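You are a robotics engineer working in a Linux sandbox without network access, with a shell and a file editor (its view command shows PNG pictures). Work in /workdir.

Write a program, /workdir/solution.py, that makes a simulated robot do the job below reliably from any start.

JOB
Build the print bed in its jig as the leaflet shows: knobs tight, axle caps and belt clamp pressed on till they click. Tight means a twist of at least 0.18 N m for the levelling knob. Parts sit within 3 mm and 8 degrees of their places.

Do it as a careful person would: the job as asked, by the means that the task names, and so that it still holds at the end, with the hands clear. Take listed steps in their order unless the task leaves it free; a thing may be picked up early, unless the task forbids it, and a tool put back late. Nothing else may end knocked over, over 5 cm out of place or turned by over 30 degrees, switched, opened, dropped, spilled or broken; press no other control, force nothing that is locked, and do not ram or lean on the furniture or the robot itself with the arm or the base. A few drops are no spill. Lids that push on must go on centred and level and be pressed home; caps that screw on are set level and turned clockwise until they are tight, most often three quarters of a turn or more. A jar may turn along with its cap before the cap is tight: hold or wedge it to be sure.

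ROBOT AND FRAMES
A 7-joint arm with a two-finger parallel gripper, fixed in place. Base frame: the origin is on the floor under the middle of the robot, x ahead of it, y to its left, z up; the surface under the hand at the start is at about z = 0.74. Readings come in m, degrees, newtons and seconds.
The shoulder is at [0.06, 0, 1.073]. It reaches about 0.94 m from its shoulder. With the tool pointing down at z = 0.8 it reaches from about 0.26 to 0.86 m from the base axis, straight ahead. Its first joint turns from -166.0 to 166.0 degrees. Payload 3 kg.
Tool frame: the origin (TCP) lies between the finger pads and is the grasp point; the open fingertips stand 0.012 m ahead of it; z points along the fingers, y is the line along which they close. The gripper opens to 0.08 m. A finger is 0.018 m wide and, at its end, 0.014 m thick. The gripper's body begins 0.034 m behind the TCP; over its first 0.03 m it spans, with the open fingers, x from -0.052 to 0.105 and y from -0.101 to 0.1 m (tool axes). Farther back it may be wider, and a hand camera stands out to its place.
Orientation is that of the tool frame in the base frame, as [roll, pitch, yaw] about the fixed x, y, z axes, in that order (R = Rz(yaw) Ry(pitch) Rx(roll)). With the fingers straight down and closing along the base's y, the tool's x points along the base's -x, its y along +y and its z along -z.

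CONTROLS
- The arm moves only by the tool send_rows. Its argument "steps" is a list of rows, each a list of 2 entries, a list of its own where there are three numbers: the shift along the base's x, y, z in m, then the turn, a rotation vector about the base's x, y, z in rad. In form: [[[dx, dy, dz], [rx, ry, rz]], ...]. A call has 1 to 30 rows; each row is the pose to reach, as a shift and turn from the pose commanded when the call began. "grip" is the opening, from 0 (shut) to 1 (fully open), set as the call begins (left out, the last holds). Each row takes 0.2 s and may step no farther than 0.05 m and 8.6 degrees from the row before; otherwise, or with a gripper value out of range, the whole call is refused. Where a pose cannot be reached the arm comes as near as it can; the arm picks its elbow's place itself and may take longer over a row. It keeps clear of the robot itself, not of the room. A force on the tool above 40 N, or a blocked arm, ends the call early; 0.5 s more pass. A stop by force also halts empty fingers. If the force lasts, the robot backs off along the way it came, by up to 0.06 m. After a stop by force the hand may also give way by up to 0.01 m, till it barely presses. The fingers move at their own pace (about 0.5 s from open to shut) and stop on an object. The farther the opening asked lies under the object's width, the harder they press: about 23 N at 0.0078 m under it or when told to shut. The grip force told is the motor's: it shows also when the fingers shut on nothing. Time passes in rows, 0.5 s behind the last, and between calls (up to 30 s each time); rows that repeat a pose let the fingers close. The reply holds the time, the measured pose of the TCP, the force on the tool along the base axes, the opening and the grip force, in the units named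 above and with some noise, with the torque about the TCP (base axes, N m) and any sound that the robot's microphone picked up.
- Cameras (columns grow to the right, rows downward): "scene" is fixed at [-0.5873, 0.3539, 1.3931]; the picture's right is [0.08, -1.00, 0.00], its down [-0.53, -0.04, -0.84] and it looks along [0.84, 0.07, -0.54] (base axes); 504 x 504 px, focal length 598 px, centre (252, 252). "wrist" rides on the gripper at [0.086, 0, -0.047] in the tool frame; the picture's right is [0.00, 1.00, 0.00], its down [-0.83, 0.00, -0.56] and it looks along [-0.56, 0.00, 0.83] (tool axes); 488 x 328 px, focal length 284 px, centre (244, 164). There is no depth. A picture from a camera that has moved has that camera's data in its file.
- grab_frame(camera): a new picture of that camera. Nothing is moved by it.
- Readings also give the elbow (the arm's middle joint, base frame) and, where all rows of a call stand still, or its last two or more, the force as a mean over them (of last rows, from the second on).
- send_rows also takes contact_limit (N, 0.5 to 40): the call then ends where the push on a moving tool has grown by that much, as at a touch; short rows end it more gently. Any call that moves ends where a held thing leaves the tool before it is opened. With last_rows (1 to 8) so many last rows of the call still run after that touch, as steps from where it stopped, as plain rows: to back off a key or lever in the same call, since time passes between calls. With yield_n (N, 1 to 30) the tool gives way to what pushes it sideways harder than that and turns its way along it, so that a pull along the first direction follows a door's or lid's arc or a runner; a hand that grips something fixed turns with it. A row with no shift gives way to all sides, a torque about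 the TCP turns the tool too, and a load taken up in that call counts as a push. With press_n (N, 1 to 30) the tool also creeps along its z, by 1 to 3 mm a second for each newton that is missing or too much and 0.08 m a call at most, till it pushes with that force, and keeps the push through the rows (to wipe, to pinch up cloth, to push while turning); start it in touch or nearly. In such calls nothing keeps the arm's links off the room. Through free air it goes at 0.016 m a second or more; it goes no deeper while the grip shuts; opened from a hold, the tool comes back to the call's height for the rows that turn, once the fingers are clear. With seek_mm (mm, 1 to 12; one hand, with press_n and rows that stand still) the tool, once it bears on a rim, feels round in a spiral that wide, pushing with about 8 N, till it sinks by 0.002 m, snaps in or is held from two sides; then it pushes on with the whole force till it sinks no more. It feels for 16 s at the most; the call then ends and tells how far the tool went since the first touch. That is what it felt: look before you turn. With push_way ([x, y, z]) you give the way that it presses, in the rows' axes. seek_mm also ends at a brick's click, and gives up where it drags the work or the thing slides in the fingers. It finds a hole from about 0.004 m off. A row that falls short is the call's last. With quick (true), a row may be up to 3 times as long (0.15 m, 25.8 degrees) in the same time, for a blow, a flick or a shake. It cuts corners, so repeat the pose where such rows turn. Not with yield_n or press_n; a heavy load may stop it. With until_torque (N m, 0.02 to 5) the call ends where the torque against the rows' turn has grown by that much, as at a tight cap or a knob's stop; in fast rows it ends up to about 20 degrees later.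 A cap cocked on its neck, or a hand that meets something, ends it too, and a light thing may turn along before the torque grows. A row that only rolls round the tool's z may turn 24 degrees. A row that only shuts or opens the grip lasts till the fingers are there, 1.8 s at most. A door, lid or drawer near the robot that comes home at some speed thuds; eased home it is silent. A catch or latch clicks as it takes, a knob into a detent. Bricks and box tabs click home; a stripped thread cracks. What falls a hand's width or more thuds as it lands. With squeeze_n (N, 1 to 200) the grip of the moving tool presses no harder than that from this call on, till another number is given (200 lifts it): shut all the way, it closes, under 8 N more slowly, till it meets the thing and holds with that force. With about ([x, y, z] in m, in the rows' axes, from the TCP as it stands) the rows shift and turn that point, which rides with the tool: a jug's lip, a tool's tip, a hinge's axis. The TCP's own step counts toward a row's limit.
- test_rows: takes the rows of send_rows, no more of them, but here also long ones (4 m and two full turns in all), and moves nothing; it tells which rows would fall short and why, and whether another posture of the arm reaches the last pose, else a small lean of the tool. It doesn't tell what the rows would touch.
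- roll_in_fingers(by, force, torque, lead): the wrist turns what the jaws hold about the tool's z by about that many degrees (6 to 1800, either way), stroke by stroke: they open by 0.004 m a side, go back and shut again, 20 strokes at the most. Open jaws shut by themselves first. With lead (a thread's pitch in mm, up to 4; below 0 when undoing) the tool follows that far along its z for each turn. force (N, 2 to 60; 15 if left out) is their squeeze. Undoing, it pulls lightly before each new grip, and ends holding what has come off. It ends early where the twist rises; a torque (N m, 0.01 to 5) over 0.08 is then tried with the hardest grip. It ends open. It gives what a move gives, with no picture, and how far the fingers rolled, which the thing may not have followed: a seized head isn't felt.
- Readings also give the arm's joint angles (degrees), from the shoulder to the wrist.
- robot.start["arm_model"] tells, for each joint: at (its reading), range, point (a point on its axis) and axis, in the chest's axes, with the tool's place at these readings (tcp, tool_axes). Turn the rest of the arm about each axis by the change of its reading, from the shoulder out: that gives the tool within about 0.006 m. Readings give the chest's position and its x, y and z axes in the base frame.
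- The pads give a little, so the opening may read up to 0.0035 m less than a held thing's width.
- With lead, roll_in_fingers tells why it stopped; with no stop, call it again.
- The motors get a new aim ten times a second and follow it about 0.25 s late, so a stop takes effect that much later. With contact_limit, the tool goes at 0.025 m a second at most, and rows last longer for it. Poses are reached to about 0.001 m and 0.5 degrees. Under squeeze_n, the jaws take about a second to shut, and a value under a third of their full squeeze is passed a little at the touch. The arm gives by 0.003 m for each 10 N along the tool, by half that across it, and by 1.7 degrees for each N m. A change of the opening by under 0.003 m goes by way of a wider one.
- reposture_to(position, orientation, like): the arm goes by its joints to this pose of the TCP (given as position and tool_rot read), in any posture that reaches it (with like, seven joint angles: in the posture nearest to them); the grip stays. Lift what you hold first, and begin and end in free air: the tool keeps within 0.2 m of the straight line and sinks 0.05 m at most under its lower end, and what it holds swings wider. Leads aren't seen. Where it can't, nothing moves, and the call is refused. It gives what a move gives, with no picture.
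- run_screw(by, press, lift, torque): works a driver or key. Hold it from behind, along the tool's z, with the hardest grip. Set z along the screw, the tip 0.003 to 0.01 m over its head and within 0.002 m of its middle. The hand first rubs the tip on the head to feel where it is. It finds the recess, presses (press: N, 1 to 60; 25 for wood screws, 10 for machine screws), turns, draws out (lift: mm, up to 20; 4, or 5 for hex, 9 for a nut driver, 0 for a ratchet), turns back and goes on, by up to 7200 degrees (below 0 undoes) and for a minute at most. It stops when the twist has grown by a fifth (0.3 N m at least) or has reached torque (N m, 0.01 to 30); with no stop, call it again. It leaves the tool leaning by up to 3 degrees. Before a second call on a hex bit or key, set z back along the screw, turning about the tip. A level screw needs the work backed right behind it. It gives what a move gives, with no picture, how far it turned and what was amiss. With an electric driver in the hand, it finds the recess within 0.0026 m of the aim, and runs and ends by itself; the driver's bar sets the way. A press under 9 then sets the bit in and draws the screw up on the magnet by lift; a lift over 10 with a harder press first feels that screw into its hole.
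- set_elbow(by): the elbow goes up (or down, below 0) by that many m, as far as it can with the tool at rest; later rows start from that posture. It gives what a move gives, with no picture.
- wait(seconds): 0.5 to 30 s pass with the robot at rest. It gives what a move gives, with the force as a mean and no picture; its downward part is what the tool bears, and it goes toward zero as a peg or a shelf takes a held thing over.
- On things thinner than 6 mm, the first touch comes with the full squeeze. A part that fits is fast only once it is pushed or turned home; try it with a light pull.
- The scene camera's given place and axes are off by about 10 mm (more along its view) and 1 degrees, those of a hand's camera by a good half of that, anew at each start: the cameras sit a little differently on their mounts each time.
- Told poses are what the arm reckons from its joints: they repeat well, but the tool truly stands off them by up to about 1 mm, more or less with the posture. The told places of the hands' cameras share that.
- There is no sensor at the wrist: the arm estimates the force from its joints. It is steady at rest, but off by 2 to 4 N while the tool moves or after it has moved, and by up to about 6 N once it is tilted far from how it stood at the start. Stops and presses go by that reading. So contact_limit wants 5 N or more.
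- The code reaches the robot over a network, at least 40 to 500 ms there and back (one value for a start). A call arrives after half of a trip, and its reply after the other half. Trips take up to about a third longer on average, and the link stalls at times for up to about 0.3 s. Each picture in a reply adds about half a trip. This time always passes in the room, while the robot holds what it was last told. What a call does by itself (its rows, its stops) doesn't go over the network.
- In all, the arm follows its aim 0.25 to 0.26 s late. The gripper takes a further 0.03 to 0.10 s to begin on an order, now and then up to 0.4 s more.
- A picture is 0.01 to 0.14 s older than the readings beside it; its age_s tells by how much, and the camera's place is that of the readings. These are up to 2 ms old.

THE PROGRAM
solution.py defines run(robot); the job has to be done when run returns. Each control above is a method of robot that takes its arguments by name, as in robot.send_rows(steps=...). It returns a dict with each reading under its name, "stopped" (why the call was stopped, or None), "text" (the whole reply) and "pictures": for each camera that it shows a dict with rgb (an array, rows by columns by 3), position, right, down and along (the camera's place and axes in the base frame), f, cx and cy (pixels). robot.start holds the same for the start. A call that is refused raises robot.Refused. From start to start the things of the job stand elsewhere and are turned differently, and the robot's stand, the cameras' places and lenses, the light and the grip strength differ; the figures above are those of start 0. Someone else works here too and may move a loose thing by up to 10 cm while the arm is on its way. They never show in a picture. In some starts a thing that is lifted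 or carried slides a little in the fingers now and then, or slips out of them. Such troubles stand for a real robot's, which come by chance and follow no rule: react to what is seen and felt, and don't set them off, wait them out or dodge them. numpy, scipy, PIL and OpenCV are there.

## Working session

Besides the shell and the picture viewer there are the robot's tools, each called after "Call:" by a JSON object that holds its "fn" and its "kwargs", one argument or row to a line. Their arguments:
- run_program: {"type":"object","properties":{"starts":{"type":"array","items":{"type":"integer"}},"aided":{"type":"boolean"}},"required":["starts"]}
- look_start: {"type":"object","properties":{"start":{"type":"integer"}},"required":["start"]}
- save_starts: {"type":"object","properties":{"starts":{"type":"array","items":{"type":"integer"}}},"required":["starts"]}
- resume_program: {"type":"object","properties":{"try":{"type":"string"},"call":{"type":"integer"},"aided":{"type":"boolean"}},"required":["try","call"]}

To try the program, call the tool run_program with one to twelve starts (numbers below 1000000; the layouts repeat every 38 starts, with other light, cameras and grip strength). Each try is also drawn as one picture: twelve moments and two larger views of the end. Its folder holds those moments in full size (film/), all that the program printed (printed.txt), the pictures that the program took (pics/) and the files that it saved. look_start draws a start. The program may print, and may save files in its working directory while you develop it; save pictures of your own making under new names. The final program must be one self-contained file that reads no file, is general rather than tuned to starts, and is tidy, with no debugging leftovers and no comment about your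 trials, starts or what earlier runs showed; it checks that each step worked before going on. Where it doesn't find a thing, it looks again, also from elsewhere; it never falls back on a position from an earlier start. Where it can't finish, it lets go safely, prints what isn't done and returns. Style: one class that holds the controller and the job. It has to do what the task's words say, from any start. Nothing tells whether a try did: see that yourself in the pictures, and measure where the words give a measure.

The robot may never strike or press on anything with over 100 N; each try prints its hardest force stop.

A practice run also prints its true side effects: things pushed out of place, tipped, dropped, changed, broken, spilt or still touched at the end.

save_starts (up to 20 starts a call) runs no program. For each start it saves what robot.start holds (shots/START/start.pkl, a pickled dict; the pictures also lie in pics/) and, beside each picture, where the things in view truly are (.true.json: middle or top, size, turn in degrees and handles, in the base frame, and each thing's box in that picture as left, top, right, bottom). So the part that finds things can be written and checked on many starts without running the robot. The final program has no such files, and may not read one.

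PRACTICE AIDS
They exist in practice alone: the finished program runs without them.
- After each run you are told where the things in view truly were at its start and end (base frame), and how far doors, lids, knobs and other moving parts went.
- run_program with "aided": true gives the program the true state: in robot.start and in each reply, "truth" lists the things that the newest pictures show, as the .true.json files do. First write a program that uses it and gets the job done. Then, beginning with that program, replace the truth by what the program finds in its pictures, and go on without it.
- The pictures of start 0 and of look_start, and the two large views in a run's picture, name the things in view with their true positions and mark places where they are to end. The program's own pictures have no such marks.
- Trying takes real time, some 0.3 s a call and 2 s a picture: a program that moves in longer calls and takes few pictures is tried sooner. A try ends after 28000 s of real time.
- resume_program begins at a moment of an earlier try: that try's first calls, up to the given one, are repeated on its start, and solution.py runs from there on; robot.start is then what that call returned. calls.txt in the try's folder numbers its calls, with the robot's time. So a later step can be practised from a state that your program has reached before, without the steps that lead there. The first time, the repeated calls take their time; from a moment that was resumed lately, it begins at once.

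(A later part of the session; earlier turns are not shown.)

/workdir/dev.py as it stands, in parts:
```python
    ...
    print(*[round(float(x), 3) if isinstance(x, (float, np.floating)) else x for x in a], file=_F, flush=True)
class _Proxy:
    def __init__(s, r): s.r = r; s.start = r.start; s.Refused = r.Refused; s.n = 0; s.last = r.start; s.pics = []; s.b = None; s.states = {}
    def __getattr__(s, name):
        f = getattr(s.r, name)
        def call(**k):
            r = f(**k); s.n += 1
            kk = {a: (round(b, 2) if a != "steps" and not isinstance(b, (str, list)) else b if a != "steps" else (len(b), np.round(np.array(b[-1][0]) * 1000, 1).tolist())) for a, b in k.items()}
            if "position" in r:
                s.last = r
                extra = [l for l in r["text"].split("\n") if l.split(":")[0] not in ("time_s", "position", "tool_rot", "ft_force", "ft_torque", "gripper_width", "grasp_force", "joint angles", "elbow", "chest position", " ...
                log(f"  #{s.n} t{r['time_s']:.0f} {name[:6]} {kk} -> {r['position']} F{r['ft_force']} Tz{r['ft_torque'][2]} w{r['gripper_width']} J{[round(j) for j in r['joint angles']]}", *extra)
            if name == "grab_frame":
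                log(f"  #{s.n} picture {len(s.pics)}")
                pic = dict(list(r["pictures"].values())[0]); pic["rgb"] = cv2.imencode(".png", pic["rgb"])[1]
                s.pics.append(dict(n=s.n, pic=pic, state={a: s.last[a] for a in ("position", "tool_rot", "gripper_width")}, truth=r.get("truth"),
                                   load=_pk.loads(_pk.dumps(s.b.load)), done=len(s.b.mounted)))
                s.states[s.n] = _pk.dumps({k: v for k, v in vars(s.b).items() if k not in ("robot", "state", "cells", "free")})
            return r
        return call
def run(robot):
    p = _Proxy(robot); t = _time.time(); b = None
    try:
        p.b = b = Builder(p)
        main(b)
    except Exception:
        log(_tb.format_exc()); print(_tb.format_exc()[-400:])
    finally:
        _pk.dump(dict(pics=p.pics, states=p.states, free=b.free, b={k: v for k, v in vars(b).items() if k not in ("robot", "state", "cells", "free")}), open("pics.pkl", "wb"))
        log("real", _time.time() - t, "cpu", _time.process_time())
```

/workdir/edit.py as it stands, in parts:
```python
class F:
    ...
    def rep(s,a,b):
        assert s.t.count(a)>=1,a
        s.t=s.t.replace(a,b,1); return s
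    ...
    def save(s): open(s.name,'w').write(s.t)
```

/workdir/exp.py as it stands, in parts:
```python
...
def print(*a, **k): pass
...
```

```bash
cd /workdir && sed -n 1,440p ctl.py
```

```text
# ---------------------------------------------------------------- the arm
# A heading is the way that the hand's camera faces; a pitch leans the hand toward that way.

EYE = np.array([0.086, 0.0, -0.047])
MOUNT = np.array([[0, -0.82714, -0.56199], [1, 0, 0], [0, -0.56199, 0.82714]])
HAND = np.vstack([slab(-40, 40, -101, 101, -34), slab(-52, -40, -101, 101, -45), slab(-52, 40, -101, 101, -100, 25),
                  slab(40, 85, -35, 35, -34), slab(85, 105, -35, 35, -44), slab(40, 105, -35, 35, -75, 25),
                  slab(-65, 65, -65, 65, -200, 25)])
FINGER = np.vstack([slab(-9, 9, 0, 14, 12, 2), slab(-9, 9, 0, 17, 4, 3), slab(-10, 10, 0, 22, -12, 3),
                    slab(-11, 11, 0, 28, -30, 3)])
LEANS = (-28, 50)
FINGERTIP = 0.012
OPENING = 0.08
TRAVEL = 0.085
SHORTEST_SPAN, LONGEST_SPAN = 0.222, 0.706


def span(p, axes):
    """Distance from the shoulder to the wrist at a pose of the tool."""
    flange = p - 0.207 * axes[:, 2] - SHOULDER
    along = flange @ axes[:, 2]
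    return np.hypot(along, np.sqrt(flange @ flange - along ** 2) - 0.088)


def tip_drop(pitch):
    """How far the lowest edge of the fingers lies under the tool's origin."""
    return FINGERTIP * np.cos(pitch) + 0.009 * abs(np.sin(pitch))


def unwound(p, heading):
    """The heading, in the turn that the last joint can take at p."""
    return azimuth(p) + wrap(heading - azimuth(p) - PI / 4) + PI / 4


def wrist_allows(p, heading):
    return abs(unwound(p, heading) - azimuth(p) - PI / 4) < 148 * DEG


def outward(p):
    return turn_z(azimuth(p))[:, 0]


def within_span(p, axes, shortest=0.245, longest=0.69):
    """The point moved toward or away from the robot till the arm reaches it with ease."""
    for _ in range(4):
        p = p + outward(p) * (np.clip(span(p, axes), shortest, longest) - span(p, axes))
    return p


def resampled(path, step):
    """Rows of (x, y, z, heading, pitch) along a path, each a step at most from the last."""
    gaps = np.diff(path, axis=0)
    costs = np.maximum(np.linalg.norm(gaps[:, :3], axis=1) / step, np.linalg.norm(gaps[:, 3:], axis=1) / 0.135)
    ends = np.r_[0, np.cumsum(costs + 1e-9)]
    marks = np.linspace(0, ends[-1], int(ends[-1]) + 2)[1:]
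    return np.column_stack([np.interp(marks, ends, column) for column in path.T])


# ---------------------------------------------------------------- the job
# Places are in mm from the middle of the bed, and heights in mm above the bench.

STUDS = [(70 * x, 70 * y) for x, y in CORNERS]
AXLES = [(36 * x, 24 * y) for x, y in CORNERS]
STUD_TOP, BOSS_TOP, AXLE_TOP, CAP_TOP = 47.5, 44, 57.5, 62
STEPS = ([("guide", (-70, 80.5)), ("short spacer", STUDS[0])] + [("long spacer", at) for at in STUDS[1:]]
         + [("carriage", (0, 0))] + [("knob", STUDS[k]) for k in (0, 2, 1, 3)] + [("clamp", (0, 0))]
         + [("roller", at) for at in AXLES] + [("cap", at) for at in AXLES])
Kind = namedtuple("Kind", "width tip entry seat")
KINDS = {
    "guide": Kind(22, 7.5, STUD_TOP, 10), "short spacer": Kind(16, 3, STUD_TOP, 14),
    "long spacer": Kind(16, 5, STUD_TOP, 10), "carriage": Kind(20, 6, STUD_TOP, 28),
    "knob": Kind(43, 3, STUD_TOP, 32), "clamp": Kind(18, 11, BOSS_TOP, 35),
    "roller": Kind(24, 3, AXLE_TOP, 38), "cap": Kind(15, 3, AXLE_TOP, 49),
}
KEYED = ("guide", "carriage", "clamp")
SNAPPING = ("clamp", "cap")
FASTENED = ("knob", *SNAPPING)
SEATED = 0.0025
THREAD_START, THREAD_LEAD = 36.5, 0.8
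STROKE = 240 * DEG
TWISTS = (0.3, 0.24)
MAP_CELL = 0.004
CLUTTER = 0.03


class Setback(Exception):
    """A try at a step failed; another may work."""


class Unfinished(Exception):
    """The job cannot go on."""


class Builder:
    def __init__(self, robot):
        self.robot = robot
        self.state = robot.start
        self.aim = self.pose()
        self.eye = EYE, MOUNT
        self.bench = None
        self.level = BENCH_Z
        self.jig = self.bed = self.carriage = self.leaflet = self.load = self.berth = None
        self.ahead = 0.0
        self.latched = False
        self.searches_due = 0
        self.loose, self.blocked, self.mounted, self.trail, self.spills = [], [], [], [], []
        self.cells = grid(1.0, MAP_CELL)
        self.free = np.zeros(self.cells.shape[:2], bool)

    # ------------------------------------------------------------ moving

    def pose(self):
        return (np.array(self.state["position"], float),
                Rotation.from_euler("xyz", self.state["tool_rot"], degrees=True).as_matrix())

    def attitude(self):
        axes = self.aim[1]
        return np.arctan2(-axes[0, 1], axes[1, 1]), np.arcsin(np.clip(axes[2, 0], -1, 1))

    def note(self, reply):
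        """Keeps track of the commanded pose, of catches and of the thing in the fingers."""
        self.state = reply
        p, axes = self.pose()
        if "row's line" in (reply["stopped"] or ""):
            self.aim = np.r_[self.aim[0][:2], p[2]], self.aim[1]
        off = Rotation.from_matrix(axes @ self.aim[1].T).magnitude()
        if "measured one" in reply["text"] or np.linalg.norm(p - self.aim[0]) > 0.002 or off > DEG:
            self.aim = p, axes
        for sound in re.findall("snap|click|pop", str(reply.get("heard", ""))):
            self.latched = sound != "pop"
        if self.load:
            self.trail.append(p)
            if reply["gripper_width"] < self.load.least or "left the tool" in (reply["stopped"] or ""):
                kind, self.load, self.searches_due = self.load.kind, None, 4
                self.back_off(KINDS[kind].width / 1000 + 0.008)
                raise Setback(f"the {kind} slipped out of the fingers")
        return reply

    def follow(self, poses, **options):
        for first in range(0, len(poses), 30):
            chunk = poses[first:first + 30]
            p0, axes0 = self.aim
            rows = [[(p - p0).tolist(), Rotation.from_matrix(axes @ axes0.T).as_rotvec().tolist()]
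                    for p, axes in chunk]
            reply = self.robot.send_rows(steps=rows, **options)
            self.aim = chunk[-1]
            if self.note(reply)["stopped"] or "out of reach" in reply["text"]:
                return False
        return True

    def move(self, p, axes=None, step=0.02, **options):
        """Moves in a straight line; tells whether nothing stopped it."""
        p0, axes0 = self.aim
        w = np.zeros(3) if axes is None else Rotation.from_matrix(axes @ axes0.T).as_rotvec()
        n = int(max(np.linalg.norm(p - p0) / step, np.linalg.norm(w) / 0.13)) + 1
        return self.follow([(p0 + (p - p0) * k / n, turn(w * k / n) @ axes0) for k in range(1, n + 1)],
                           **options)

    def roll(self, p, heading):
        """Rolls the upright tool to a heading, while it shifts by a hair to p."""
        p0, heading0 = self.aim[0], unwound(p, self.attitude()[0])
        n = int(abs(heading - heading0) / (23 * DEG)) + 1
        self.follow([(p0 + (p - p0) * k / n, hand_axes(heading0 + (heading - heading0) * k / n))
                     for k in range(1, n + 1)])

    def press(self, force, **options):
        self.follow([self.aim] * 4, press_n=force, **options)
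        self.aim = self.pose()

    def grip(self, width):
        self.follow([self.aim] * 2, grip=min(width / OPENING, 1.0))

    def back_off(self, width):
        """Opens the fingers to a width and draws them off upward."""
        self.grip(width)
        self.move(self.pose()[0] + UP * 0.05, step=0.012)

    def tallest(self):
        return (CAP_TOP if self.carriage else STUD_TOP) / 1000

    def lowest_height(self, p):
        """How low the tool may pass a place. Loads go low over the bench, and rise at the jig."""
        if not self.load:
            return self.level + TRAVEL
        from_jig = abs(local(self.jig, p)[:2]).max() - 0.075 - self.load.reach
        return self.level + self.load.hang + max(0.036, self.tallest() + 0.01 - max(from_jig, 0))

    def off_leaflet(self, p):
        """The nearest point before the leaflet at which the hand is free to turn."""
        if not self.leaflet:
            return p
        return p - turn_z(self.leaflet.yaw)[:, 1] * max(0, local(self.leaflet, p)[1] + 0.125)

    def leaflet_gap(self, p, axes):
        x, y, z = local(self.leaflet, HAND @ axes.T + p).T
        return np.maximum(abs(x) - LEAFLET_HALF_WIDTH - 0.012, z * np.tan(LEAFLET_LEAN) - y).min()

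    def travel(self, p, heading, pitch=0.0, **options):
        """Goes up, across (round the leaflet) and down to a pose."""
        p0, (heading0, pitch0) = self.aim[0], self.attitude()
        start, end = np.r_[p0, unwound(p0, heading0), pitch0], np.r_[p, unwound(p, heading), pitch]
        nodes = [start, np.r_[self.off_leaflet(p0), start[3:]], np.r_[self.off_leaflet(p), end[3:]], end]
        path = np.vstack([np.linspace(a, b, 40) for a, b in zip(nodes, nodes[1:])])
        for row in path:
            row[2] = max(self.lowest_height(row[:3]), 0 if self.load else row[2])
        spans = [span(row[:3], hand_axes(*row[3:])) for row in path[[0, -1]]]
        for row in path:
            row[:3] = within_span(row[:3], hand_axes(*row[3:]), min(0.245, *spans), max(0.69, *spans))
        legs = [resampled(leg, step) for leg, step in
                [(np.array([start, path[0]]), 0.015), (path, 0.025 if self.load else 0.04),
                 (np.array([path[-1], end]), 0.015)]]
        rows = np.vstack([part for leg in legs for part in (leg, leg[-1:])])
        if not self.follow([(row[:3], hand_axes(*row[3:])) for row in rows], **options):
            raise Setback("the arm did not get where it was sent")
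        self.aim = self.aim[0] + 0.4 * (self.pose()[0] - self.aim[0]), self.aim[1]

    def raise_elbow(self):
        if abs(self.state["joint angles"][2]) > 22:
            self.note(self.robot.set_elbow(by=0.15))
        if abs(self.state["joint angles"][2]) > 70:
            self.travel(SHOULDER + turn_z(self.ahead) @ [0.4, 0, 0], self.ahead)
            self.note(self.robot.reposture_to(position=self.state["position"], orientation=self.state["tool_rot"],
                                              like=[self.ahead / DEG, -15, 0, 135, 0, 55, 0]))

    # ------------------------------------------------------------ looking

    def aim_camera(self, view):
        view.pos = view.tcp + view.tool @ self.eye[0]
        view.axes = view.tool @ self.eye[1]

    def snap(self):
        view = make_view(self.robot.grab_frame(camera="wrist")["pictures"]["wrist"], self.bench)
        view.tcp, view.tool = self.pose()[0], view.axes @ MOUNT.T
        self.aim_camera(view)
        if not self.load:
            view.seen[245:] = False
            view.seen[245:, 175:313] = self.state["gripper_width"] > 0.075
        return view

    def look_at(self, target, distance, heading, pitch):
        axes = hand_axes(heading, pitch)
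        p = target - axes @ (self.eye[1][:, 2] * distance + self.eye[0])
        p = within_span(np.r_[p[:2], max(p[2], self.level + TRAVEL)], axes)
        while self.leaflet and self.leaflet_gap(p, axes) < 0.015:
            p = p - 0.005 * turn_z(self.leaflet.yaw)[:, 1]
        if self.aim[0][2] < self.level + 0.06:
            self.move(self.aim[0] + UP * 0.05, step=0.012)
        self.travel(p, heading, pitch, grip=1.0)
        return self.snap()

    def look_down(self, target, distance):
        """Looks at a place on the bench, with the hand turned to suit the arm and the leaflet."""
        heading = azimuth(target)
        if self.leaflet_gap(target + UP * (distance - 0.075), hand_axes(heading)) < 0.015:
            heading = self.ahead
        pitch = np.interp(radius(target), [0.25, 0.36, 0.75, 0.87], [22, 0, 0, -16]) + 15 * (distance > 0.25)
        return self.look_at(target, distance, heading, pitch * DEG)

    def find_jig(self):
        """Finds the jig, and from views all round it how the hand's camera truly sits."""
        guess = spot_jig(make_view(self.robot.start["pictures"]["scene"]))
        sweep = [turn_z(azimuth(self.aim[0]) + a * DEG) @ [0.55, 0, BENCH_Z] for a in (0, 35, -35, 70, -70)]
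        for p in [guess[0]] * bool(guess) + sweep:
            view = self.look_at(p, 0.36, azimuth(p), 15 * DEG)
            guess = spot_jig(view)
            if guess and self.measure_jig(view, *guess):
                return
        raise Unfinished("the jig was not found")

    def measure_jig(self, view, p, yaw):
        self.bench = view.bench
        heading = azimuth(p) + wrap(yaw - azimuth(p), PI / 2)
        views = [view] + [self.look_at(p + turn_z(heading) @ [0, aside, 0], distance, heading + h * DEG, q * DEG)
                          for aside, distance, h, q in [(0, 0.25, -70, 5), (-0.08, 0.27, 0, 0), (0, 0.24, 0, 22),
                                                        (0.08, 0.27, 0, 0), (0, 0.25, 95, 5)]]

        def model(x):
            self.eye = EYE + x[4:7], MOUNT @ turn(x[7:])
            for each in views:
                self.aim_camera(each)
            return placed(JIG_BARS, x[:3], turn_z(x[3]))

        x, fit, _ = fit_outline(views, "jig", model, [p[0], p[1], BENCH_Z, heading - PI / 2] + [0] * 6,
                                (22, 14, 9, 5, 3, 2), fine=False)
        log("jig", x * 1000, fit)  # DEV
        if fit < 0.75:
            self.eye = EYE, MOUNT
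            return False
        model(x)

        def brass(frame):
            """How much the two brass blocks of the cable corner show where this frame has them."""
            blocks = np.array([[spot_on(frame, -70 + side, y, 16) for y in (86, 89, 92)] for side in (-15, 15)])
            return np.median([sample(v, v.rgb[..., 0] - v.rgb[..., 2], blocks).mean() for v in views])

        frames = [part_at("bed", x[:3], x[3] + k * PI / 2) for k in range(4)]
        log("brass", np.array([brass(f) for f in frames]))  # DEV
        self.jig = self.bed = max(frames, key=brass)
        self.level, self.ahead = x[2], x[3] + PI / 2
        self.measure_bed(views)
        return True

    def measure_bed(self, views):
        """The bed has some play in the jig."""
        hidden = placed([box(95, 107, -42, 42, 6, 15) @ turn_z(k * PI / 2).T for k in range(4)],
                        self.jig.p, turn_z(self.jig.yaw))
        for view in views:
            view.seen &= ~grown(silhouette(view, hidden + [s for m in self.mounted for s in solids_of(m)]), 3)
        bed = refine(views, self.bed, (5, 3), fine=False)
        log("bed", local(self.jig, bed.p) * 1000, (bed.yaw - self.jig.yaw) / DEG, bed.fit)  # DEV
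        if bed.fit > 0.6 and np.linalg.norm(bed.p - self.jig.p) < 0.003:
            self.bed = bed

    def measure_assembly(self):
        view = self.look_at(self.jig.p + UP * 0.02, 0.21, self.ahead, 20 * DEG)
        carriage = refine([view], self.carriage, (5, 3))
        log("carriage", local(self.jig, carriage.p) * 1000, (carriage.yaw - self.jig.yaw) / DEG, carriage.fit)  # DEV
        if carriage.fit > 0.5 and np.linalg.norm(carriage.p - self.carriage.p) < 0.003:
            self.carriage = carriage
        self.measure_bed([view])

    def find_leaflet(self):
        """The leaflet stands behind the jig, and the hand has to keep off it."""
        behind = self.jig.p + turn_z(self.ahead) @ [0.22, 0, 0]
        for distance, pitch in (0.48, 0), (0.42, 10):
            view = self.look_at(behind - turn_z(self.ahead) @ [0.02, 0, 0], distance, self.ahead, pitch * DEG)
            score, p, yaw = best_match([(view, colour_mask(view, "carriage"))], behind, 0.15, 0.003,
                                       leaflet_template, 0.24, self.ahead - PI / 2 + np.arange(-20, 21) * DEG)
            log("leaflet", score, local(self.jig, p) * 1000, (yaw - self.jig.yaw) / DEG)  # DEV
            if score > 0.5:
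                self.leaflet = part_at("leaflet", p, yaw)
                return
        raise Unfinished("the leaflet was not found, so the hand cannot keep clear of it")

    def on_bench(self, points):
        """Whether points lie in reach, beside the jig and not under the leaflet."""
        x, y, _ = np.moveaxis(local(self.leaflet, points), -1, 0)
        return ((abs(local(self.jig, points)[..., :2]).max(axis=-1) > 0.116)
                & ((abs(x) > LEAFLET_HALF_WIDTH) | (y < 0))
                & (np.linalg.norm((points - SHOULDER)[..., :2], axis=-1) < 0.93))

    def hide_leaflet(self, view):
        sheet = LEAFLET @ turn_z(self.leaflet.yaw).T + self.leaflet.p
        sheet = sheet[(sheet - view.pos) @ view.axes[:, 2] > 0.05]
        if len(sheet) > 2:
            view.seen &= ~silhouette(view, [sheet])

    def take_stock(self, view, kinds):
        """Notes the free bench and the loose parts that a view shows; returns those parts."""
        self.hide_leaflet(view)
        cells = self.cells + UP * self.level
        shown = (sample(view, view.seen, cells) > 0.99) & (np.linalg.norm(cells - view.pos, axis=-1) < 0.6)
        self.free[shown] = ((sample(view, view.wood, cells) > 0.5) & self.on_bench(cells))[shown]
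        found = [part for kind in kinds for part in spot_parts(view, kind, self.level)
                 if self.on_bench(part.p) and part.overlap > 0.55]
        for part in found:
            self.forget(part)
        self.loose += found
        return found

    def forget(self, part):
        self.loose = [other for other in self.loose
                      if other.kind != part.kind or np.linalg.norm(other.p - part.p) > 0.02]

    def survey(self, kinds, again=0):
        """Looks over the bench round the jig; a second time wider, and from other places."""
        frame = part_at("bed", self.jig.p, self.ahead - PI / 2)
        targets = [spot_on(frame, *at) for at in [(-400, 100), (-360, -100), (0, -120), (0, 130), (340, -100),
                                                  (360, 140)]]
        if again:
            frame.p = np.r_[SHOULDER[:2], self.level]
            spots = [(x, 340) for x in (-520, -260, 0, 240, 460)] + [(x, 640) for x in (420, 180, -60, -300, -520)]
            targets = [spot_on(frame, x + 70 * (again - 1), y + 50 * (again - 1)) for x, y in spots]
        for target in targets:
            pitch = np.clip((0.72 - radius(target)) * 80, 0, 25) * DEG
            self.take_stock(self.look_at(target, 0.36, azimuth(target), pitch), kinds)

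    def search(self, kind, centre):
        """Looks from three sides for a part that has fallen near a place, on whatever is there."""
        mounted = [solid for part in self.mounted if part.kind == kind
                   for solid in solids_of(part_at("bearing" if kind == "roller" else kind, part.p, part.yaw))]
        views = []
        for by, pitch in (90, 8), (-70, 8), (0, 30):
            heading = azimuth(centre) + by * DEG
            views.append(self.look_at(centre + turn_z(heading) @ [0.035, 0, 0.02], 0.29, heading, pitch * DEG))
            self.hide_leaflet(views[-1])
            views[-1].seen &= ~grown(silhouette(views[-1], mounted), 3)
        part = spot_stray(views, kind, np.r_[centre[:2], self.level], 0.125)
        if part:
            log("found", kind, part.p * 1000, part.yaw / DEG, part.tilt, getattr(part, "fit", None))  # DEV
            part.p[2] = max(part.p[2], self.level)
            part.stray, part.view = True, views[-1]
        return part

    def examine(self, view, part):
        """The exact pose of a part that a close view shows, or None if it is no such part."""
        close = close_fit([view], part)
        if close.doubtful:
            close = close_fit([view, self.look_at(close.p, 0.16, azimuth(close.p) + 85 * DEG, 0)], part)
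        log("seen", part.kind, close.p * 1000, close.yaw / DEG, close.tilt, part.overlap, close.fit)  # DEV
        if close.fit < 0.62:
            return None
        if part.kind == "cap" and close.tilt:
            close.yaw = self.facing(close.p, close.yaw)
            end = self.look_at(close.p, 0.15, close.yaw, -15 * DEG)
            close.yaw += PI * (not hollow(end, spot_on(close, -6.5, 0, 7.5), turn_z(close.yaw)[:, 0]))
        elif part.kind == "cap" and hollow(view, spot_on(close, 0, 0, 13), UP):
            close.tilt = 180
        close.view = view
        return close

    def find(self, kind):
        """A loose part of a kind, with the close view that shows it."""
        for again in range(3):
            ruled_out = []
            if again:
                self.survey([kind], again)
            while len(ruled_out) < 30:
                known = [part for part in self.loose if part.kind == kind
                         and all(np.linalg.norm(part.p - p) > 0.015 for p in ruled_out)]
                if not known:
                    break
                guess = min(known, key=lambda part: np.linalg.norm(part.p - self.jig.p))
                self.forget(guess)
                view = self.look_down(guess.p, 0.26 if kind == "carriage" else 0.16)
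                for part in self.take_stock(view, [kind]):
                    if np.linalg.norm(part.p - guess.p) < 0.035:
                        close = self.examine(view, part)
                        if close:
                            return close
                        ruled_out.append(part.p)
                ruled_out.append(guess.p)
                self.take_stock(self.look_down(guess.p, 0.32), [kind])
            for spill in self.spills:
                part = self.search(kind, spill)
                if part:
                    return part
        raise Unfinished(f"no loose {kind} was found")
```

```bash
cd /workdir && sed -n 441,860p ctl.py
```

```text
    # ------------------------------------------------------------ taking parts

    def facing(self, p, heading):
        """The heading or, if the wrist cannot turn that far at p, its opposite."""
        return heading if wrist_allows(p, heading) else heading + PI

    def upright_grasps(self, part, rough):
        """Ways to grip a part: fit to mount it, or rough, just to shift it."""
        kind, p = part.kind, part.p
        width, tip = KINDS[kind].width, KINDS[kind].tip
        turns = np.arange(0, 360, 15)
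        if kind == "knob":
            turns = turns[1::2]
        elif kind == "carriage" and rough and not part.stray:
            p, width, tip = min((spot_on(part, *at) for at in AXLES), key=radius), 5, 18
        elif kind in KEYED:
            turns = [0, 90, 180, 270] if rough and kind != "carriage" else [0, 180]
        if kind == "guide":
            p = spot_on(part, 0, 12)
            if not rough:
                turns = [0 if wrist_allows(spot_on(self.bed, *STUDS[0]), self.bed.yaw + PI / 2) else 180]
        ways = [(0, 0, 0)]
        if rough:
            ways += [(pitch, 0, 0) for pitch in (8, 16, 24, 32, -8)]
            ways += [(0, aside, higher) for aside in (0, 5, -5) for higher in (0, 4) if kind != "carriage"][1:]
        for angle in turns:
            heading = part.yaw + PI / 2 + angle * DEG
            across = {"guide": 19, "clamp": 36}.get(kind, width) if angle % 180 else width
            for pitch, aside, higher in ways:
                shift = np.array([5 * np.sin(pitch * DEG) + aside, 0, tip + higher - rough]) / 1000
                yield SimpleNamespace(p=p + turn_z(heading) @ shift + UP * tip_drop(pitch * DEG), heading=heading,
                                      pitch=pitch * DEG, release=pitch * DEG, width=across / 1000, rough=rough,
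                                      cost=abs(pitch) * DEG + 0.06 * (abs(aside) + higher))

    def tipping_grasps(self, part):
        """Ways to grip a part that has fallen over, so that a lean of the hand stands it up."""
        p = spot_on(part, -7 * np.sin(part.tilt * DEG) * (part.kind == "guide"), 0, 1.5)
        for angle in range(0, 360, 30 if part.kind == "cap" and part.tilt == 180 else 180):
            heading = part.yaw + angle * DEG
            for pitch in (*LEANS, -20, -10, 0, 20, 35, 43):
                way = np.sign(np.mean(LEANS) - pitch if part.tilt == 180 else -part.tilt * np.cos(angle * DEG))
                release = np.clip(pitch + way * abs(part.tilt), *LEANS)
                shift = np.array([FINGERTIP * np.sin(pitch * DEG), 0, tip_drop(pitch * DEG)])
                yield SimpleNamespace(p=p + turn_z(heading) @ shift, heading=heading, pitch=pitch * DEG,
                                      release=release * DEG, width=size_of(part.kind, part.tilt)[1], rough=True,
                                      cost=(90 - abs(release - pitch)) / 30)

    def arm_allows(self, p, heading, pitch):
        axes = hand_axes(heading, pitch)
        lifted = min(span(p + UP * rise, axes) for rise in (0, 0.04, 0.07))
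        return (wrist_allows(p, heading) and self.leaflet_gap(p, axes) > 0.008
                and lifted > SHORTEST_SPAN and span(p, axes) < LONGEST_SPAN)

    def handy(self, part):
        """Whether the arm could take a part that stands so for mounting."""
        return any(self.arm_allows(grasp.p, grasp.heading, 0) for grasp in self.upright_grasps(part, False))

    def relief(self, part, view=None):
        """A test whether points round a part lie above all else, with a margin in mm to the sides."""
        cells = grid(0.2, 0.001) + np.r_[part.p[:2], self.level]
        known = placed(JIG, self.jig.p, turn_z(self.jig.yaw)) + [s for m in self.mounted for s in bulk_of(m)]
        index = np.moveaxis((cells - self.cells[0, 0]) / MAP_CELL, -1, 0)[1::-1]
        free = map_coordinates(self.free.astype(np.uint8), index, order=0)
        if view:
            explained = view.wood | grown(silhouette(view, known + bulk_of(part)), 7)
            free = np.where(sample(view, view.seen, cells + UP * 0.008) > 0.99,
                            sample(view, explained, cells + UP * 0.008) > 0.5, free).astype(np.uint8)
        free = cv2.morphologyEx(free, cv2.MORPH_CLOSE, np.ones((3, 3), np.uint8))
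        heights = (self.level + CLUTTER * (free == 0)).astype(np.float32)
        for solid in sorted(known, key=lambda each: each[:, 2].max()):
            hull = cv2.convexHull(np.round(1000 * (solid - cells[0, 0])[:, :2]).astype(np.int32))
            cv2.fillConvexPoly(heights, hull, float(solid[:, 2].max()))
        maps = {margin: cv2.dilate(heights, cv2.getStructuringElement(cv2.MORPH_ELLIPSE, (2 * margin + 1,) * 2))
                for margin in range(8)}

        def clear(points, margin):
            columns, rows = np.clip(np.round(1000 * (points - cells[0, 0])).astype(int), 0, len(cells) - 1).T[:2]
            return (points[:, 2] > maps[margin][rows, columns]).all()

        return clear

    def rate(self, grasp, clear):
        axes = hand_axes(grasp.heading, grasp.pitch)
        finger = FINGER + [0, grasp.width / 2 + 0.003, 0]
        fingers = np.vstack([finger, finger * [1, -1, 1]]) @ axes.T + grasp.p
        grasp.room = sum(clear(fingers, margin) for margin in range(7)) - 1
        failures = sum(np.linalg.norm(grasp.p - p) < 0.01 and abs(wrap(grasp.heading - heading, PI)) < 25 * DEG
                       for p, heading in self.blocked)
        return (grasp.room / 6 + 4 * (grasp.room > 0) + 6 * clear(HAND @ axes.T + grasp.p - UP * 0.002, 7)
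                - 2 * grasp.rough - grasp.cost - 3 * failures - 0.15 * abs(wrap(grasp.heading - azimuth(grasp.p))))

    def plan_grasp(self, part):
        """The grasp that leaves the fingers most room; a rough one only if no other will do."""
        if part.tilt:
            options = list(self.tipping_grasps(part))
        else:
            options = [grasp for rough in (False, True)[part.stray:] for grasp in self.upright_grasps(part, rough)]
        options = [grasp for grasp in options if self.arm_allows(grasp.p, grasp.heading, grasp.pitch)]
        if not options:
            self.forget(part)
            raise Setback(f"the hand cannot get at the {part.kind}")
        clear = self.relief(part, part.view)
        return max(options, key=lambda grasp: self.rate(grasp, clear))

    def take(self, part):
        """Grips a part that was found; tells whether it is held fit for mounting."""
        grasp = self.plan_grasp(part)
        log("grasp", part.kind, "rough" * grasp.rough, round(radius(grasp.p), 3), round(wrap(grasp.heading - azimuth(grasp.p)) / DEG), round(grasp.pitch / DEG), round(grasp.release / DEG), "room", grasp.room, "cost", grasp.cost)  # DEV
        unsure = part.stray or part.tilt
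        opening = grasp.width + np.clip(0.005 + 0.002 * grasp.room, 0.007, 0.016 if unsure else 0.01)
        self.travel(grasp.p + UP * 0.032, grasp.heading, grasp.pitch, grip=opening / OPENING)
        self.move(grasp.p, step=0.005, contact_limit=10)
        if np.linalg.norm(self.pose()[0] - grasp.p) > (0.005 if unsure else 0.0025):
            self.blocked.append((grasp.p, grasp.heading))
            self.move(grasp.p + UP * 0.05, step=0.012)
            raise Setback(f"the fingers met something on their way to the {part.kind}")
        self.grip(0)
        width = self.state["gripper_width"]
        if not -0.004 < width - grasp.width < 0.003 and not (unsure and width > 0.009):
            self.back_off(opening)
            raise Setback(f"the fingers missed the {part.kind}")
        self.forget(part)
        p, axes = self.pose()
        big = part.kind == "carriage"
        self.load = SimpleNamespace(kind=part.kind, p=axes.T @ (part.p - p), axes=axes.T @ turn_z(part.yaw),
                                    width=width, least=width / 2 if grasp.rough else width - 0.004,
                                    hang=p[2] - part.p[2] + 0.004 * big + 0.03 * bool(unsure),
                                    reach=0.11 if big or unsure else 0.04, origin=part, grasp=grasp)
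        self.trail = [p]
        if big and not part.stray:
            self.berth = part
        if not grasp.rough:
            self.load.p[1] = 0
        return not grasp.rough

    def see_load(self):
        """How far the thing in the fingers looks shifted and twisted from where it should be."""
        view, load = self.snap(), self.load
        kind = "bearing" if load.kind == "roller" else load.kind

        def model(x):
            return placed(SHAPES[kind], view.tcp + view.tool @ (load.p + [x[0], x[1], 0]),
                          view.tool @ turn_z(x[2]) @ load.axes)

        spread = np.array([0.01, 0.001, 0.02 if kind in KEYED else 0.002])
        fits = [fit_outline([view], kind, model, [x, 0, 0], (5, 3), spread)[:2] for x in (0, 0.003, -0.003)]
        x, fit = max(fits, key=lambda each: each[1] - 20 * abs(each[0][0]))
        return np.array([x[0], x[1], 0]), x[2], fit

    def let_go(self):
        width, self.load = self.state["gripper_width"], None
        self.back_off(width + 0.008)

    def free_spot(self, wanted):
        room = cv2.distanceTransform(self.free.astype(np.uint8), cv2.DIST_L2, 5) * MAP_CELL
        cells = self.cells + UP * self.level
        distance = np.linalg.norm((cells - SHOULDER)[..., :2], axis=-1)
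        handy = ((distance > 0.38) & (distance < 0.68) & (local(self.leaflet, cells)[..., 1] < -0.13)
                 & (abs(local(self.jig, cells)[..., :2]).max(axis=-1) > 0.17))
        score = handy * (10 + 20 * np.minimum(room, wanted) - np.linalg.norm(cells - self.aim[0], axis=-1))
        return cells[np.unravel_index(score.argmax(), score.shape)]

    def put_down(self):
        """Sets the load upright on a free spot of the bench, turned so that it is easy to take again."""
        load, grasp, part = self.load, self.load.grasp, self.load.origin
        if load.kind == "carriage":
            spot, headings = self.berth.p, grasp.heading + self.berth.yaw - part.yaw + np.array([0, PI])
        else:
            spot, headings = self.free_spot(0.11 if part.tilt else 0.05), np.arange(0, 360, 15) * DEG
        clear = self.relief(part_at(load.kind, spot))
        corners = np.vstack(shape_of(load.kind, part.tilt)) @ load.axes.T + load.p

        def goal(heading):
            turned = corners @ hand_axes(heading, grasp.release).T
            drop = max(-turned[:, 2].min(), tip_drop(grasp.release))
            return spot + np.r_[-(turned.min(axis=0) + turned.max(axis=0))[:2] / 2, drop]

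        def merit(heading):
            p = goal(heading)
            return (4 * self.arm_allows(p, heading, grasp.release)
                    + 2 * clear(HAND @ hand_axes(heading, grasp.release).T + p, 7)
                    + self.handy(part_at(load.kind, spot, part.yaw + heading - grasp.heading))
                    - 0.15 * abs(wrap(heading - azimuth(spot) - PI / 2 * bool(part.tilt))))

        heading = max(headings, key=merit)
        log("put", load.kind, spot * 1000, wrap(heading - azimuth(spot)) / DEG, merit(heading))  # DEV
        self.travel(goal(heading) + UP * 0.03, heading, grasp.release)
        self.move(goal(heading) - UP * 0.008, step=0.003, contact_limit=7)
        self.free &= np.linalg.norm((self.cells - spot)[..., :2], axis=-1) > 0.02
        self.loose.append(part_at(load.kind, spot))
        self.let_go()

    def drag(self):
        """Draws the carriage over the bench, by the clearest way that brings it within easy reach."""
        part = self.load.origin
        cells = self.cells + UP * self.level
        x, y, _ = np.moveaxis(local(part, cells), -1, 0)
        others = cells[~self.free & ~carriage_covers(x, y, 0.012) & (np.hypot(x, y) < 0.25)]

        def cost(way):
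            goal = part_at("carriage", part.p + way, part.yaw)
            swept = sum(carriage_covers(*local(part, others - way * t).T[:2], 0.005).sum() for t in (0.35, 0.7, 1))
            return swept + 300 * np.linalg.norm(way) + 2000 * max(0, radius(goal.p) - 0.76) - 500 * self.handy(goal)

        way = min((turn_z(azimuth(part.p) + a * DEG) @ [-length, 0, 0] for a in range(-75, 76, 15)
                   for length in (0.04, 0.07, 0.1)), key=cost)
        log("drag", way * 1000, cost(way))  # DEV
        self.move(self.aim[0] + way, step=0.005, contact_limit=15)
        self.aim = self.pose()
        self.loose.append(part_at("carriage", part.p + way))
        self.let_go()

    def fetch(self, kind):
        """Ends with a part of the kind in the fingers, ready to be mounted."""
        for _ in range(6):
            self.raise_elbow()
            part = self.find(kind)
            if self.take(part):
                return
            if kind == "carriage" and not part.stray:
                self.drag()
            else:
                self.put_down()
        raise Setback(f"the {kind} could not be brought within easy reach")

    def recover(self, place):
        """Looks for a part that went astray, and takes it off the jig.

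        If it has come onto its place all the same, returns how high it stands above its seat."""
        kind = place.kind
        self.searches_due -= 1
        if self.trail:
            path = resampled(np.c_[self.trail[:1] + self.trail, np.zeros((len(self.trail) + 1, 2))], 0.12)[:, :3]
            path = [np.r_[p[:2], self.level] for p in [self.trail[0], *path]]
            self.spills = path[::-2] + [self.jig.p]
            for p in path[::-2]:
                self.take_stock(self.look_down(p, 0.32), [kind])
            self.trail = []
        part = self.search(kind, self.jig.p)
        if not part or self.on_bench(part.p):
            self.searches_due = 0
            return None
        off = part.p - place.p
        if np.linalg.norm(off[:2]) < 0.004 and not part.tilt and off[2] < (0.007 if kind in FASTENED else SEATED):
            self.searches_due = 0
            return off[2]
        self.take(part)
        self.put_down()
        raise Setback(f"the {kind} had fallen onto the jig")

    # ------------------------------------------------------------ mounting parts

    def place_of(self, kind, at):
        base = self.carriage if kind in ("clamp", "roller", "cap") else self.bed
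        place = part_at(kind, np.r_[spot_on(base, *at)[:2], self.level + KINDS[kind].seat / 1000], base.yaw)
        place.felt = place.p[:2]
        return place

    def check_hold(self, wary):
        shift, twist, fit = self.see_load()
        log("hold", self.load.kind, shift * 1000, twist / DEG, fit)  # DEV
        if wary and (fit < 0.4 or np.linalg.norm(shift) > (0.0015 if self.load.kind in KEYED else 0.0028)):
            raise Setback(f"the {self.load.kind} slid in the fingers")

    def insert(self, place, wary):
        """Lowers the load over its stud or axle, or into its slot, till it bears."""
        kind, load = place.kind, self.load
        heading = self.facing(place.p, place.yaw + (PI if kind in ("roller", "cap") else PI / 2))
        if kind in KEYED:
            yaw = np.arctan2(*(hand_axes(heading) @ load.axes)[1::-1, 0])
            heading += wrap(place.yaw - yaw, SYMMETRY[kind])
        axes = hand_axes(heading)
        seated = place.p - axes @ load.p
        entry = (KINDS[kind].entry - KINDS[kind].seat) / 1000

        def height():
            return self.pose()[0][2] - seated[2]

        def entered():
            return self.latched or height() < entry - 0.004

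        def lower(start):
            self.move(start + UP * (entry + 0.005), step=0.004, contact_limit=8)
            self.move(start - UP * 0.003, step=0.003, contact_limit=8)
            log("lowered", kind, (self.pose()[0] - seated) * 1000)  # DEV
            return entered()

        self.travel(seated + UP * (entry + 0.012), heading)
        for aside in (0, 1.3, -1.3, 2.6, -2.6) if kind == "guide" else (0, 0):
            self.check_hold(wary)
            if lower(seated + axes[:, 0] * aside / 1000):
                break
            if kind != "guide":
                self.press(10, seek_mm=5)
                log("sought", kind, (self.pose()[0] - seated) * 1000)  # DEV
                if entered():
                    break
            self.move(self.aim[0] + UP * 0.01, step=0.005)
        else:
            raise Setback(f"the {kind} did not go on")
        if kind in SNAPPING:
            self.press(16)
        elif kind != "knob" and height() > 0.002:
            self.press(10)
        log("inserted", kind, (self.pose()[0] - seated) * 1000, self.latched)  # DEV
        if kind in KEYED and not self.latched and height() > 0.004:
            raise Setback(f"the {kind} stuck above its seat")
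        place.felt = (self.pose()[0] + axes @ load.p)[:2]

    def tighten(self, place):
        """Runs a knob down its thread with a light grip, then twists it tight."""
        centre = np.r_[place.felt, place.p[2] + FINGERTIP + 0.002]
        first, sink = azimuth(centre) + 165 * DEG, UP * THREAD_LEAD / 1000 * STROKE / (2 * PI)
        self.travel(centre + UP * 0.035, first, grip=0.056 / OPENING)
        if not self.move(centre + sink, step=0.005, contact_limit=10):
            raise Setback("the fingers met something on their way round the knob")
        for _ in range(int((THREAD_START - KINDS["knob"].seat) / THREAD_LEAD * 2 * PI / STROKE) + 1):
            self.roll(centre + sink, first)
            self.grip(0.039)
            self.roll(centre, first - STROKE)
            self.grip(0.054)
        for twist in TWISTS[:1] * 2 + TWISTS[1:] * 2:
            self.roll(centre, first - 45 * DEG)
            reply = self.note(self.robot.roll_in_fingers(by=300, torque=twist, lead=THREAD_LEAD))
            self.aim = self.pose()
            self.move(centre, hand_axes(self.attitude()[0]), step=0.003)
            if "rose to the torque" in (reply["stopped"] or ""):
                break
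        else:
            raise Unfinished("a knob does not get tight")
        self.move(centre + UP * 0.025, step=0.012)
        if self.feel_top(place, 0.018) > SEATED:
            raise Setback("the knob jammed above its seat")
        self.move(centre + UP * 0.05, step=0.012, grip=0.7)

    def feel_top(self, place, width):
        """Sets the fingertips on a part; returns how much higher it stands than on its seat."""
        top = np.r_[place.felt, place.p[2] + size_of(place.kind)[2] + FINGERTIP]
        self.grip(width)
        self.move(top + UP * 0.012, step=0.008, contact_limit=8)
        self.move(top - UP * 0.003, step=0.003, contact_limit=8)
        log("felt", place.kind, (self.pose()[0] - top) * 1000)  # DEV
        return self.pose()[0][2] - top[2]

    def push_home(self, place):
        """Presses on a cap or on the clamp with the shut fingers."""
        self.travel(np.r_[place.felt, self.level + TRAVEL + 0.01], self.facing(place.p, place.yaw + PI / 2))
        self.feel_top(place, 0.0)
        for force in 20, 30:
            if not self.latched:
                self.press(force)
        log("pushed", self.latched)  # DEV
        self.move(self.aim[0] + UP * 0.04, step=0.012)
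        self.grip(0.03)

    def mount(self, kind, at):
        """Puts a part on its place and makes it fast, and deals with what goes wrong on the way."""
        place, on, fast = self.place_of(kind, at), False, False
        for attempt in range(14):
            try:
                if self.load:
                    self.put_down()
                if self.searches_due:
                    on = False
                    rise = self.recover(place)
                    on, self.latched = rise is not None, False
                    if on and rise < SEATED and (fast or kind not in FASTENED):
                        break
                if not on:
                    self.fetch(kind)
                    self.latched = fast = False
                    self.insert(place, wary=attempt % 4 < 3)
                    on = True
                    self.let_go()
                if kind == "knob":
                    self.tighten(place)
                elif kind in SNAPPING and not self.latched:
                    self.push_home(place)
                fast = True
                if seated_in(self.snap(), place):
                    break
                self.searches_due = 4
                raise Setback(f"the {kind} does not show on its seat")
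            except (Setback, self.robot.Refused) as setback:
                print(f"Trying again: {setback}.")
                log("SETBACK", setback)  # DEV
        else:
            raise Unfinished(f"the {kind} could not be mounted")
        self.mounted.append(place)

    def run(self):
        try:
            self.find_jig()
            self.find_leaflet()
            self.survey(list(KINDS))
            log("stock", sorted((p.kind, round(float(p.overlap), 2)) for p in self.loose))  # DEV
            for kind, at in STEPS:
                self.mount(kind, at)
                if kind == "carriage":
                    self.carriage = self.mounted[-1]
                if kind in ("carriage", "knob"):
                    self.measure_assembly()
            print("The print bed is built.")
        except (Unfinished, Setback) as reason:
            print(f"Stopped: {reason}. Not done:", ", ".join(kind for kind, _ in STEPS[len(self.mounted):]))
        if self.load:
            self.put_down()
        self.look_at(self.jig.p + UP * 0.02, 0.25, self.ahead, 10 * DEG)
```

```bash
cd /workdir && cat devutil.py util.py short.sh stats.py edit.py
```

```text
from util import *
import importlib, sys
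src=open('/workdir/vis.py').read()+open('/workdir/ctl.py').read()
exec(src, globals())
np.set_printoptions(suppress=True, precision=2, linewidth=200)
def log(*a): print(*a)
def loadrun(name):
    D=pickle.load(open(f'/workdir/runs/{name}/pics.pkl','rb')); B=SimpleNamespace(**D['b'])
    def V(i):
        e=D['pics'][i]; pic=dict(e['pic'])
        if pic['rgb'].ndim<3: pic['rgb']=cv2.imdecode(pic['rgb'],1)
        v=make_view(pic,B.bench); v.load=e.get('load'); v.truth=e.get('truth')
        v.tcp=np.array(e['state']['position'],float); v.tool=v.axes@MOUNT.T
        v.pos=v.tcp+v.tool@B.eye[0]; v.axes=v.tool@B.eye[1]; v.width=e['state']['gripper_width']; v.n=e['n']
        return v
    return B,V,D
def draw(v,solids,S=4,box_=None,img=None,col=(0,255,255)):
    im=cv2.resize(v.rgb.astype(np.uint8),None,fx=S,fy=S,interpolation=cv2.INTER_CUBIC) if img is None else img
    if solids:
        l=outline(v,solids,1.5); px=outline_pixels(v,solids,l)
        for u in px: cv2.circle(im,tuple(np.round((u+.5)*S-.5).astype(int)),1,col,-1)
    if box_: x0,y0,x1,y1=box_; im=im[y0*S:y1*S,x0*S:x1*S]
    return im
import json, pickle, glob, numpy as np, cv2
from PIL import Image
def load(path):
    path=path.replace('.png','').replace('.json','')
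    j=json.load(open(path+'.json'))
    p={k:(np.array(v,float) if isinstance(v,list) else v) for k,v in j.items()}
    p['rgb']=np.array(Image.open(path+'.png').convert('RGB'))
    return p
def ray(p,u,v): return p['along']+p['right']*(u-p['cx'])/p['f']+p['down']*(v-p['cy'])/p['f']
def hit(p,u,v,z):
    d=ray(p,u,v); return p['position']+d*(z-p['position'][2])/d[2]
def proj(p,X):
    d=np.asarray(X,float)-p['position']; z=d@p['along']
    return np.stack([p['cx']+p['f']*(d@p['right'])/z,p['cy']+p['f']*(d@p['down'])/z],-1)
def start(s): return pickle.load(open(f'/workdir/shots/{s}/start.pkl','rb'))
def truth(s): return json.load(open(f'/workdir/shots/{s}/pics/000_scene.true.json'))['things']
def sheet(ims,cols,name,scale=1,labels=None):
    ims=[cv2.resize(i,None,fx=scale,fy=scale,interpolation=cv2.INTER_CUBIC) if scale!=1 else i.copy() for i in ims]
    if labels:
        for i,l in zip(ims,labels): cv2.putText(i,str(l),(4,16),0,0.55,(255,255,0),2)
    h=max(i.shape[0] for i in ims); w=max(i.shape[1] for i in ims)
    rows=(len(ims)+cols-1)//cols
    out=np.zeros((rows*h,cols*w,3),np.uint8)
    for k,i in enumerate(ims):
        if i.ndim==2: i=np.dstack([i]*3)
        out[k//cols*h:k//cols*h+i.shape[0],k%cols*w:k%cols*w+i.shape[1]]=i
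    Image.fromarray(out).save('/workdir/v/'+name+'.png')
#!/bin/bash
sed -e 's/the force on the tool changed by as much as was asked.*/CONTACT/' -e "s/{'steps': //" -e 's/mean force: \[[^]]*\]//' -e "s/'contact_limit'/cl/" -e 's/send_r //' -e 's/000000*[0-9]}/}/' -e 's/9999999*[0-9]*}/}/' "$@"
import sys,re,glob,collections,numpy as np
np.set_printoptions(suppress=True,precision=2,linewidth=200)
A=collections.defaultdict(list); R=[]
for pat in sys.argv[1:]:
  for f in sorted(glob.glob(f'/workdir/runs/{pat}/log.txt')):
    for l in open(f):
        m=re.match(r'(hold|lowered|sought|inserted|pushed|sits|seen|bed|carriage) ?([a-z ]*)',l)
        if m:
            x=[float(a) for a in re.findall(r'-?\d+\.?\d*(?:e-?\d+)?',l.replace('True','1').replace('False','0'))]
            if m[1]=='seen': x=x[-2:]
            if m[1]=='lowered': A['entered',m[2].strip()].append([x[2]<8]) 
            else: A[m[1],m[2].strip()].append(x)
        if 'roll_i' in l: R.append(re.search(r'rolled: ([\d.]+)',l)[1]+('' if 'rose to the torque' in l else '!'))
for k in sorted(A):
    a=np.array(A[k],float)
    print(*k,len(a),*(['mean',a.mean().round(2)] if k[0]=='entered' else [a.min(0),a.max(0)]))
print(R)
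class F:
    def __init__(s, name): s.name=name; s.t=open(name).read()
    def rep(s,a,b):
        assert s.t.count(a)>=1,a
        s.t=s.t.replace(a,b,1); return s
    def between(s,a,b,new):
        i=s.t.index(a); j=s.t.index(b,i) if b else len(s.t)
        s.t=s.t[:i]+new+s.t[j:]; return s
    def save(s): open(s.name,'w').write(s.t)
```

```bash
cd /workdir && python3 - <<'E'
from edit import F
f=F('dev.py')
f.rep('class _Proxy:','''import io as _io
class _P(_pk.Pickler):
    def reducer_override(s, o):
        if isinstance(o, SimpleNamespace) and hasattr(o, "rgb"): return (type(None), ())
        return NotImplemented
def _dumps(o):
    f = _io.BytesIO(); _P(f).dump(o); return f.getvalue()
def _vars(b): return {k: v for k, v in vars(b).items() if k not in ("robot", "state", "cells", "free") and not callable(v)}
class _Proxy:''')
f.rep('load=_pk.loads(_pk.dumps(s.b.load))','load=_pk.loads(_dumps(s.b.load))')
f.rep('_pk.dumps({k: v for k, v in vars(s.b).items() if k not in ("robot", "state", "cells", "free")})','_dumps(_vars(s.b))')
f.rep('_pk.dump(dict(pics=p.pics, states=p.states, free=b.free, b={k: v for k, v in vars(b).items() if k not in ("robot", "state", "cells", "free")}), open("pics.pkl", "wb"))','open("pics.pkl", "wb").write(_dumps(dict(pics=p.pics, states=p.states, free=b.free, b=_vars(b))))')
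f.save()
E
(cat exp_drop.py; echo 'SEED=0; CHANCE={"guide":1,"clamp":1,"carriage":0.7,"knob":1,"short spacer":1}; MODES=[0.45,0.22,0.23,0.1]; SKIP=(7,8,9)') > exp.py; cat vis.py ctl.py dev.py exp.py > solution.py; python3 - <<'E'
import os; os.chdir('/tmp')
g={}; exec(open('/workdir/solution.py').read(),g)
from types import SimpleNamespace as S
import pickle
print(pickle.loads(g['_dumps'](S(a=1,view=S(rgb=3)))))
E
```

```text
namespace(a=1, view=None)
```

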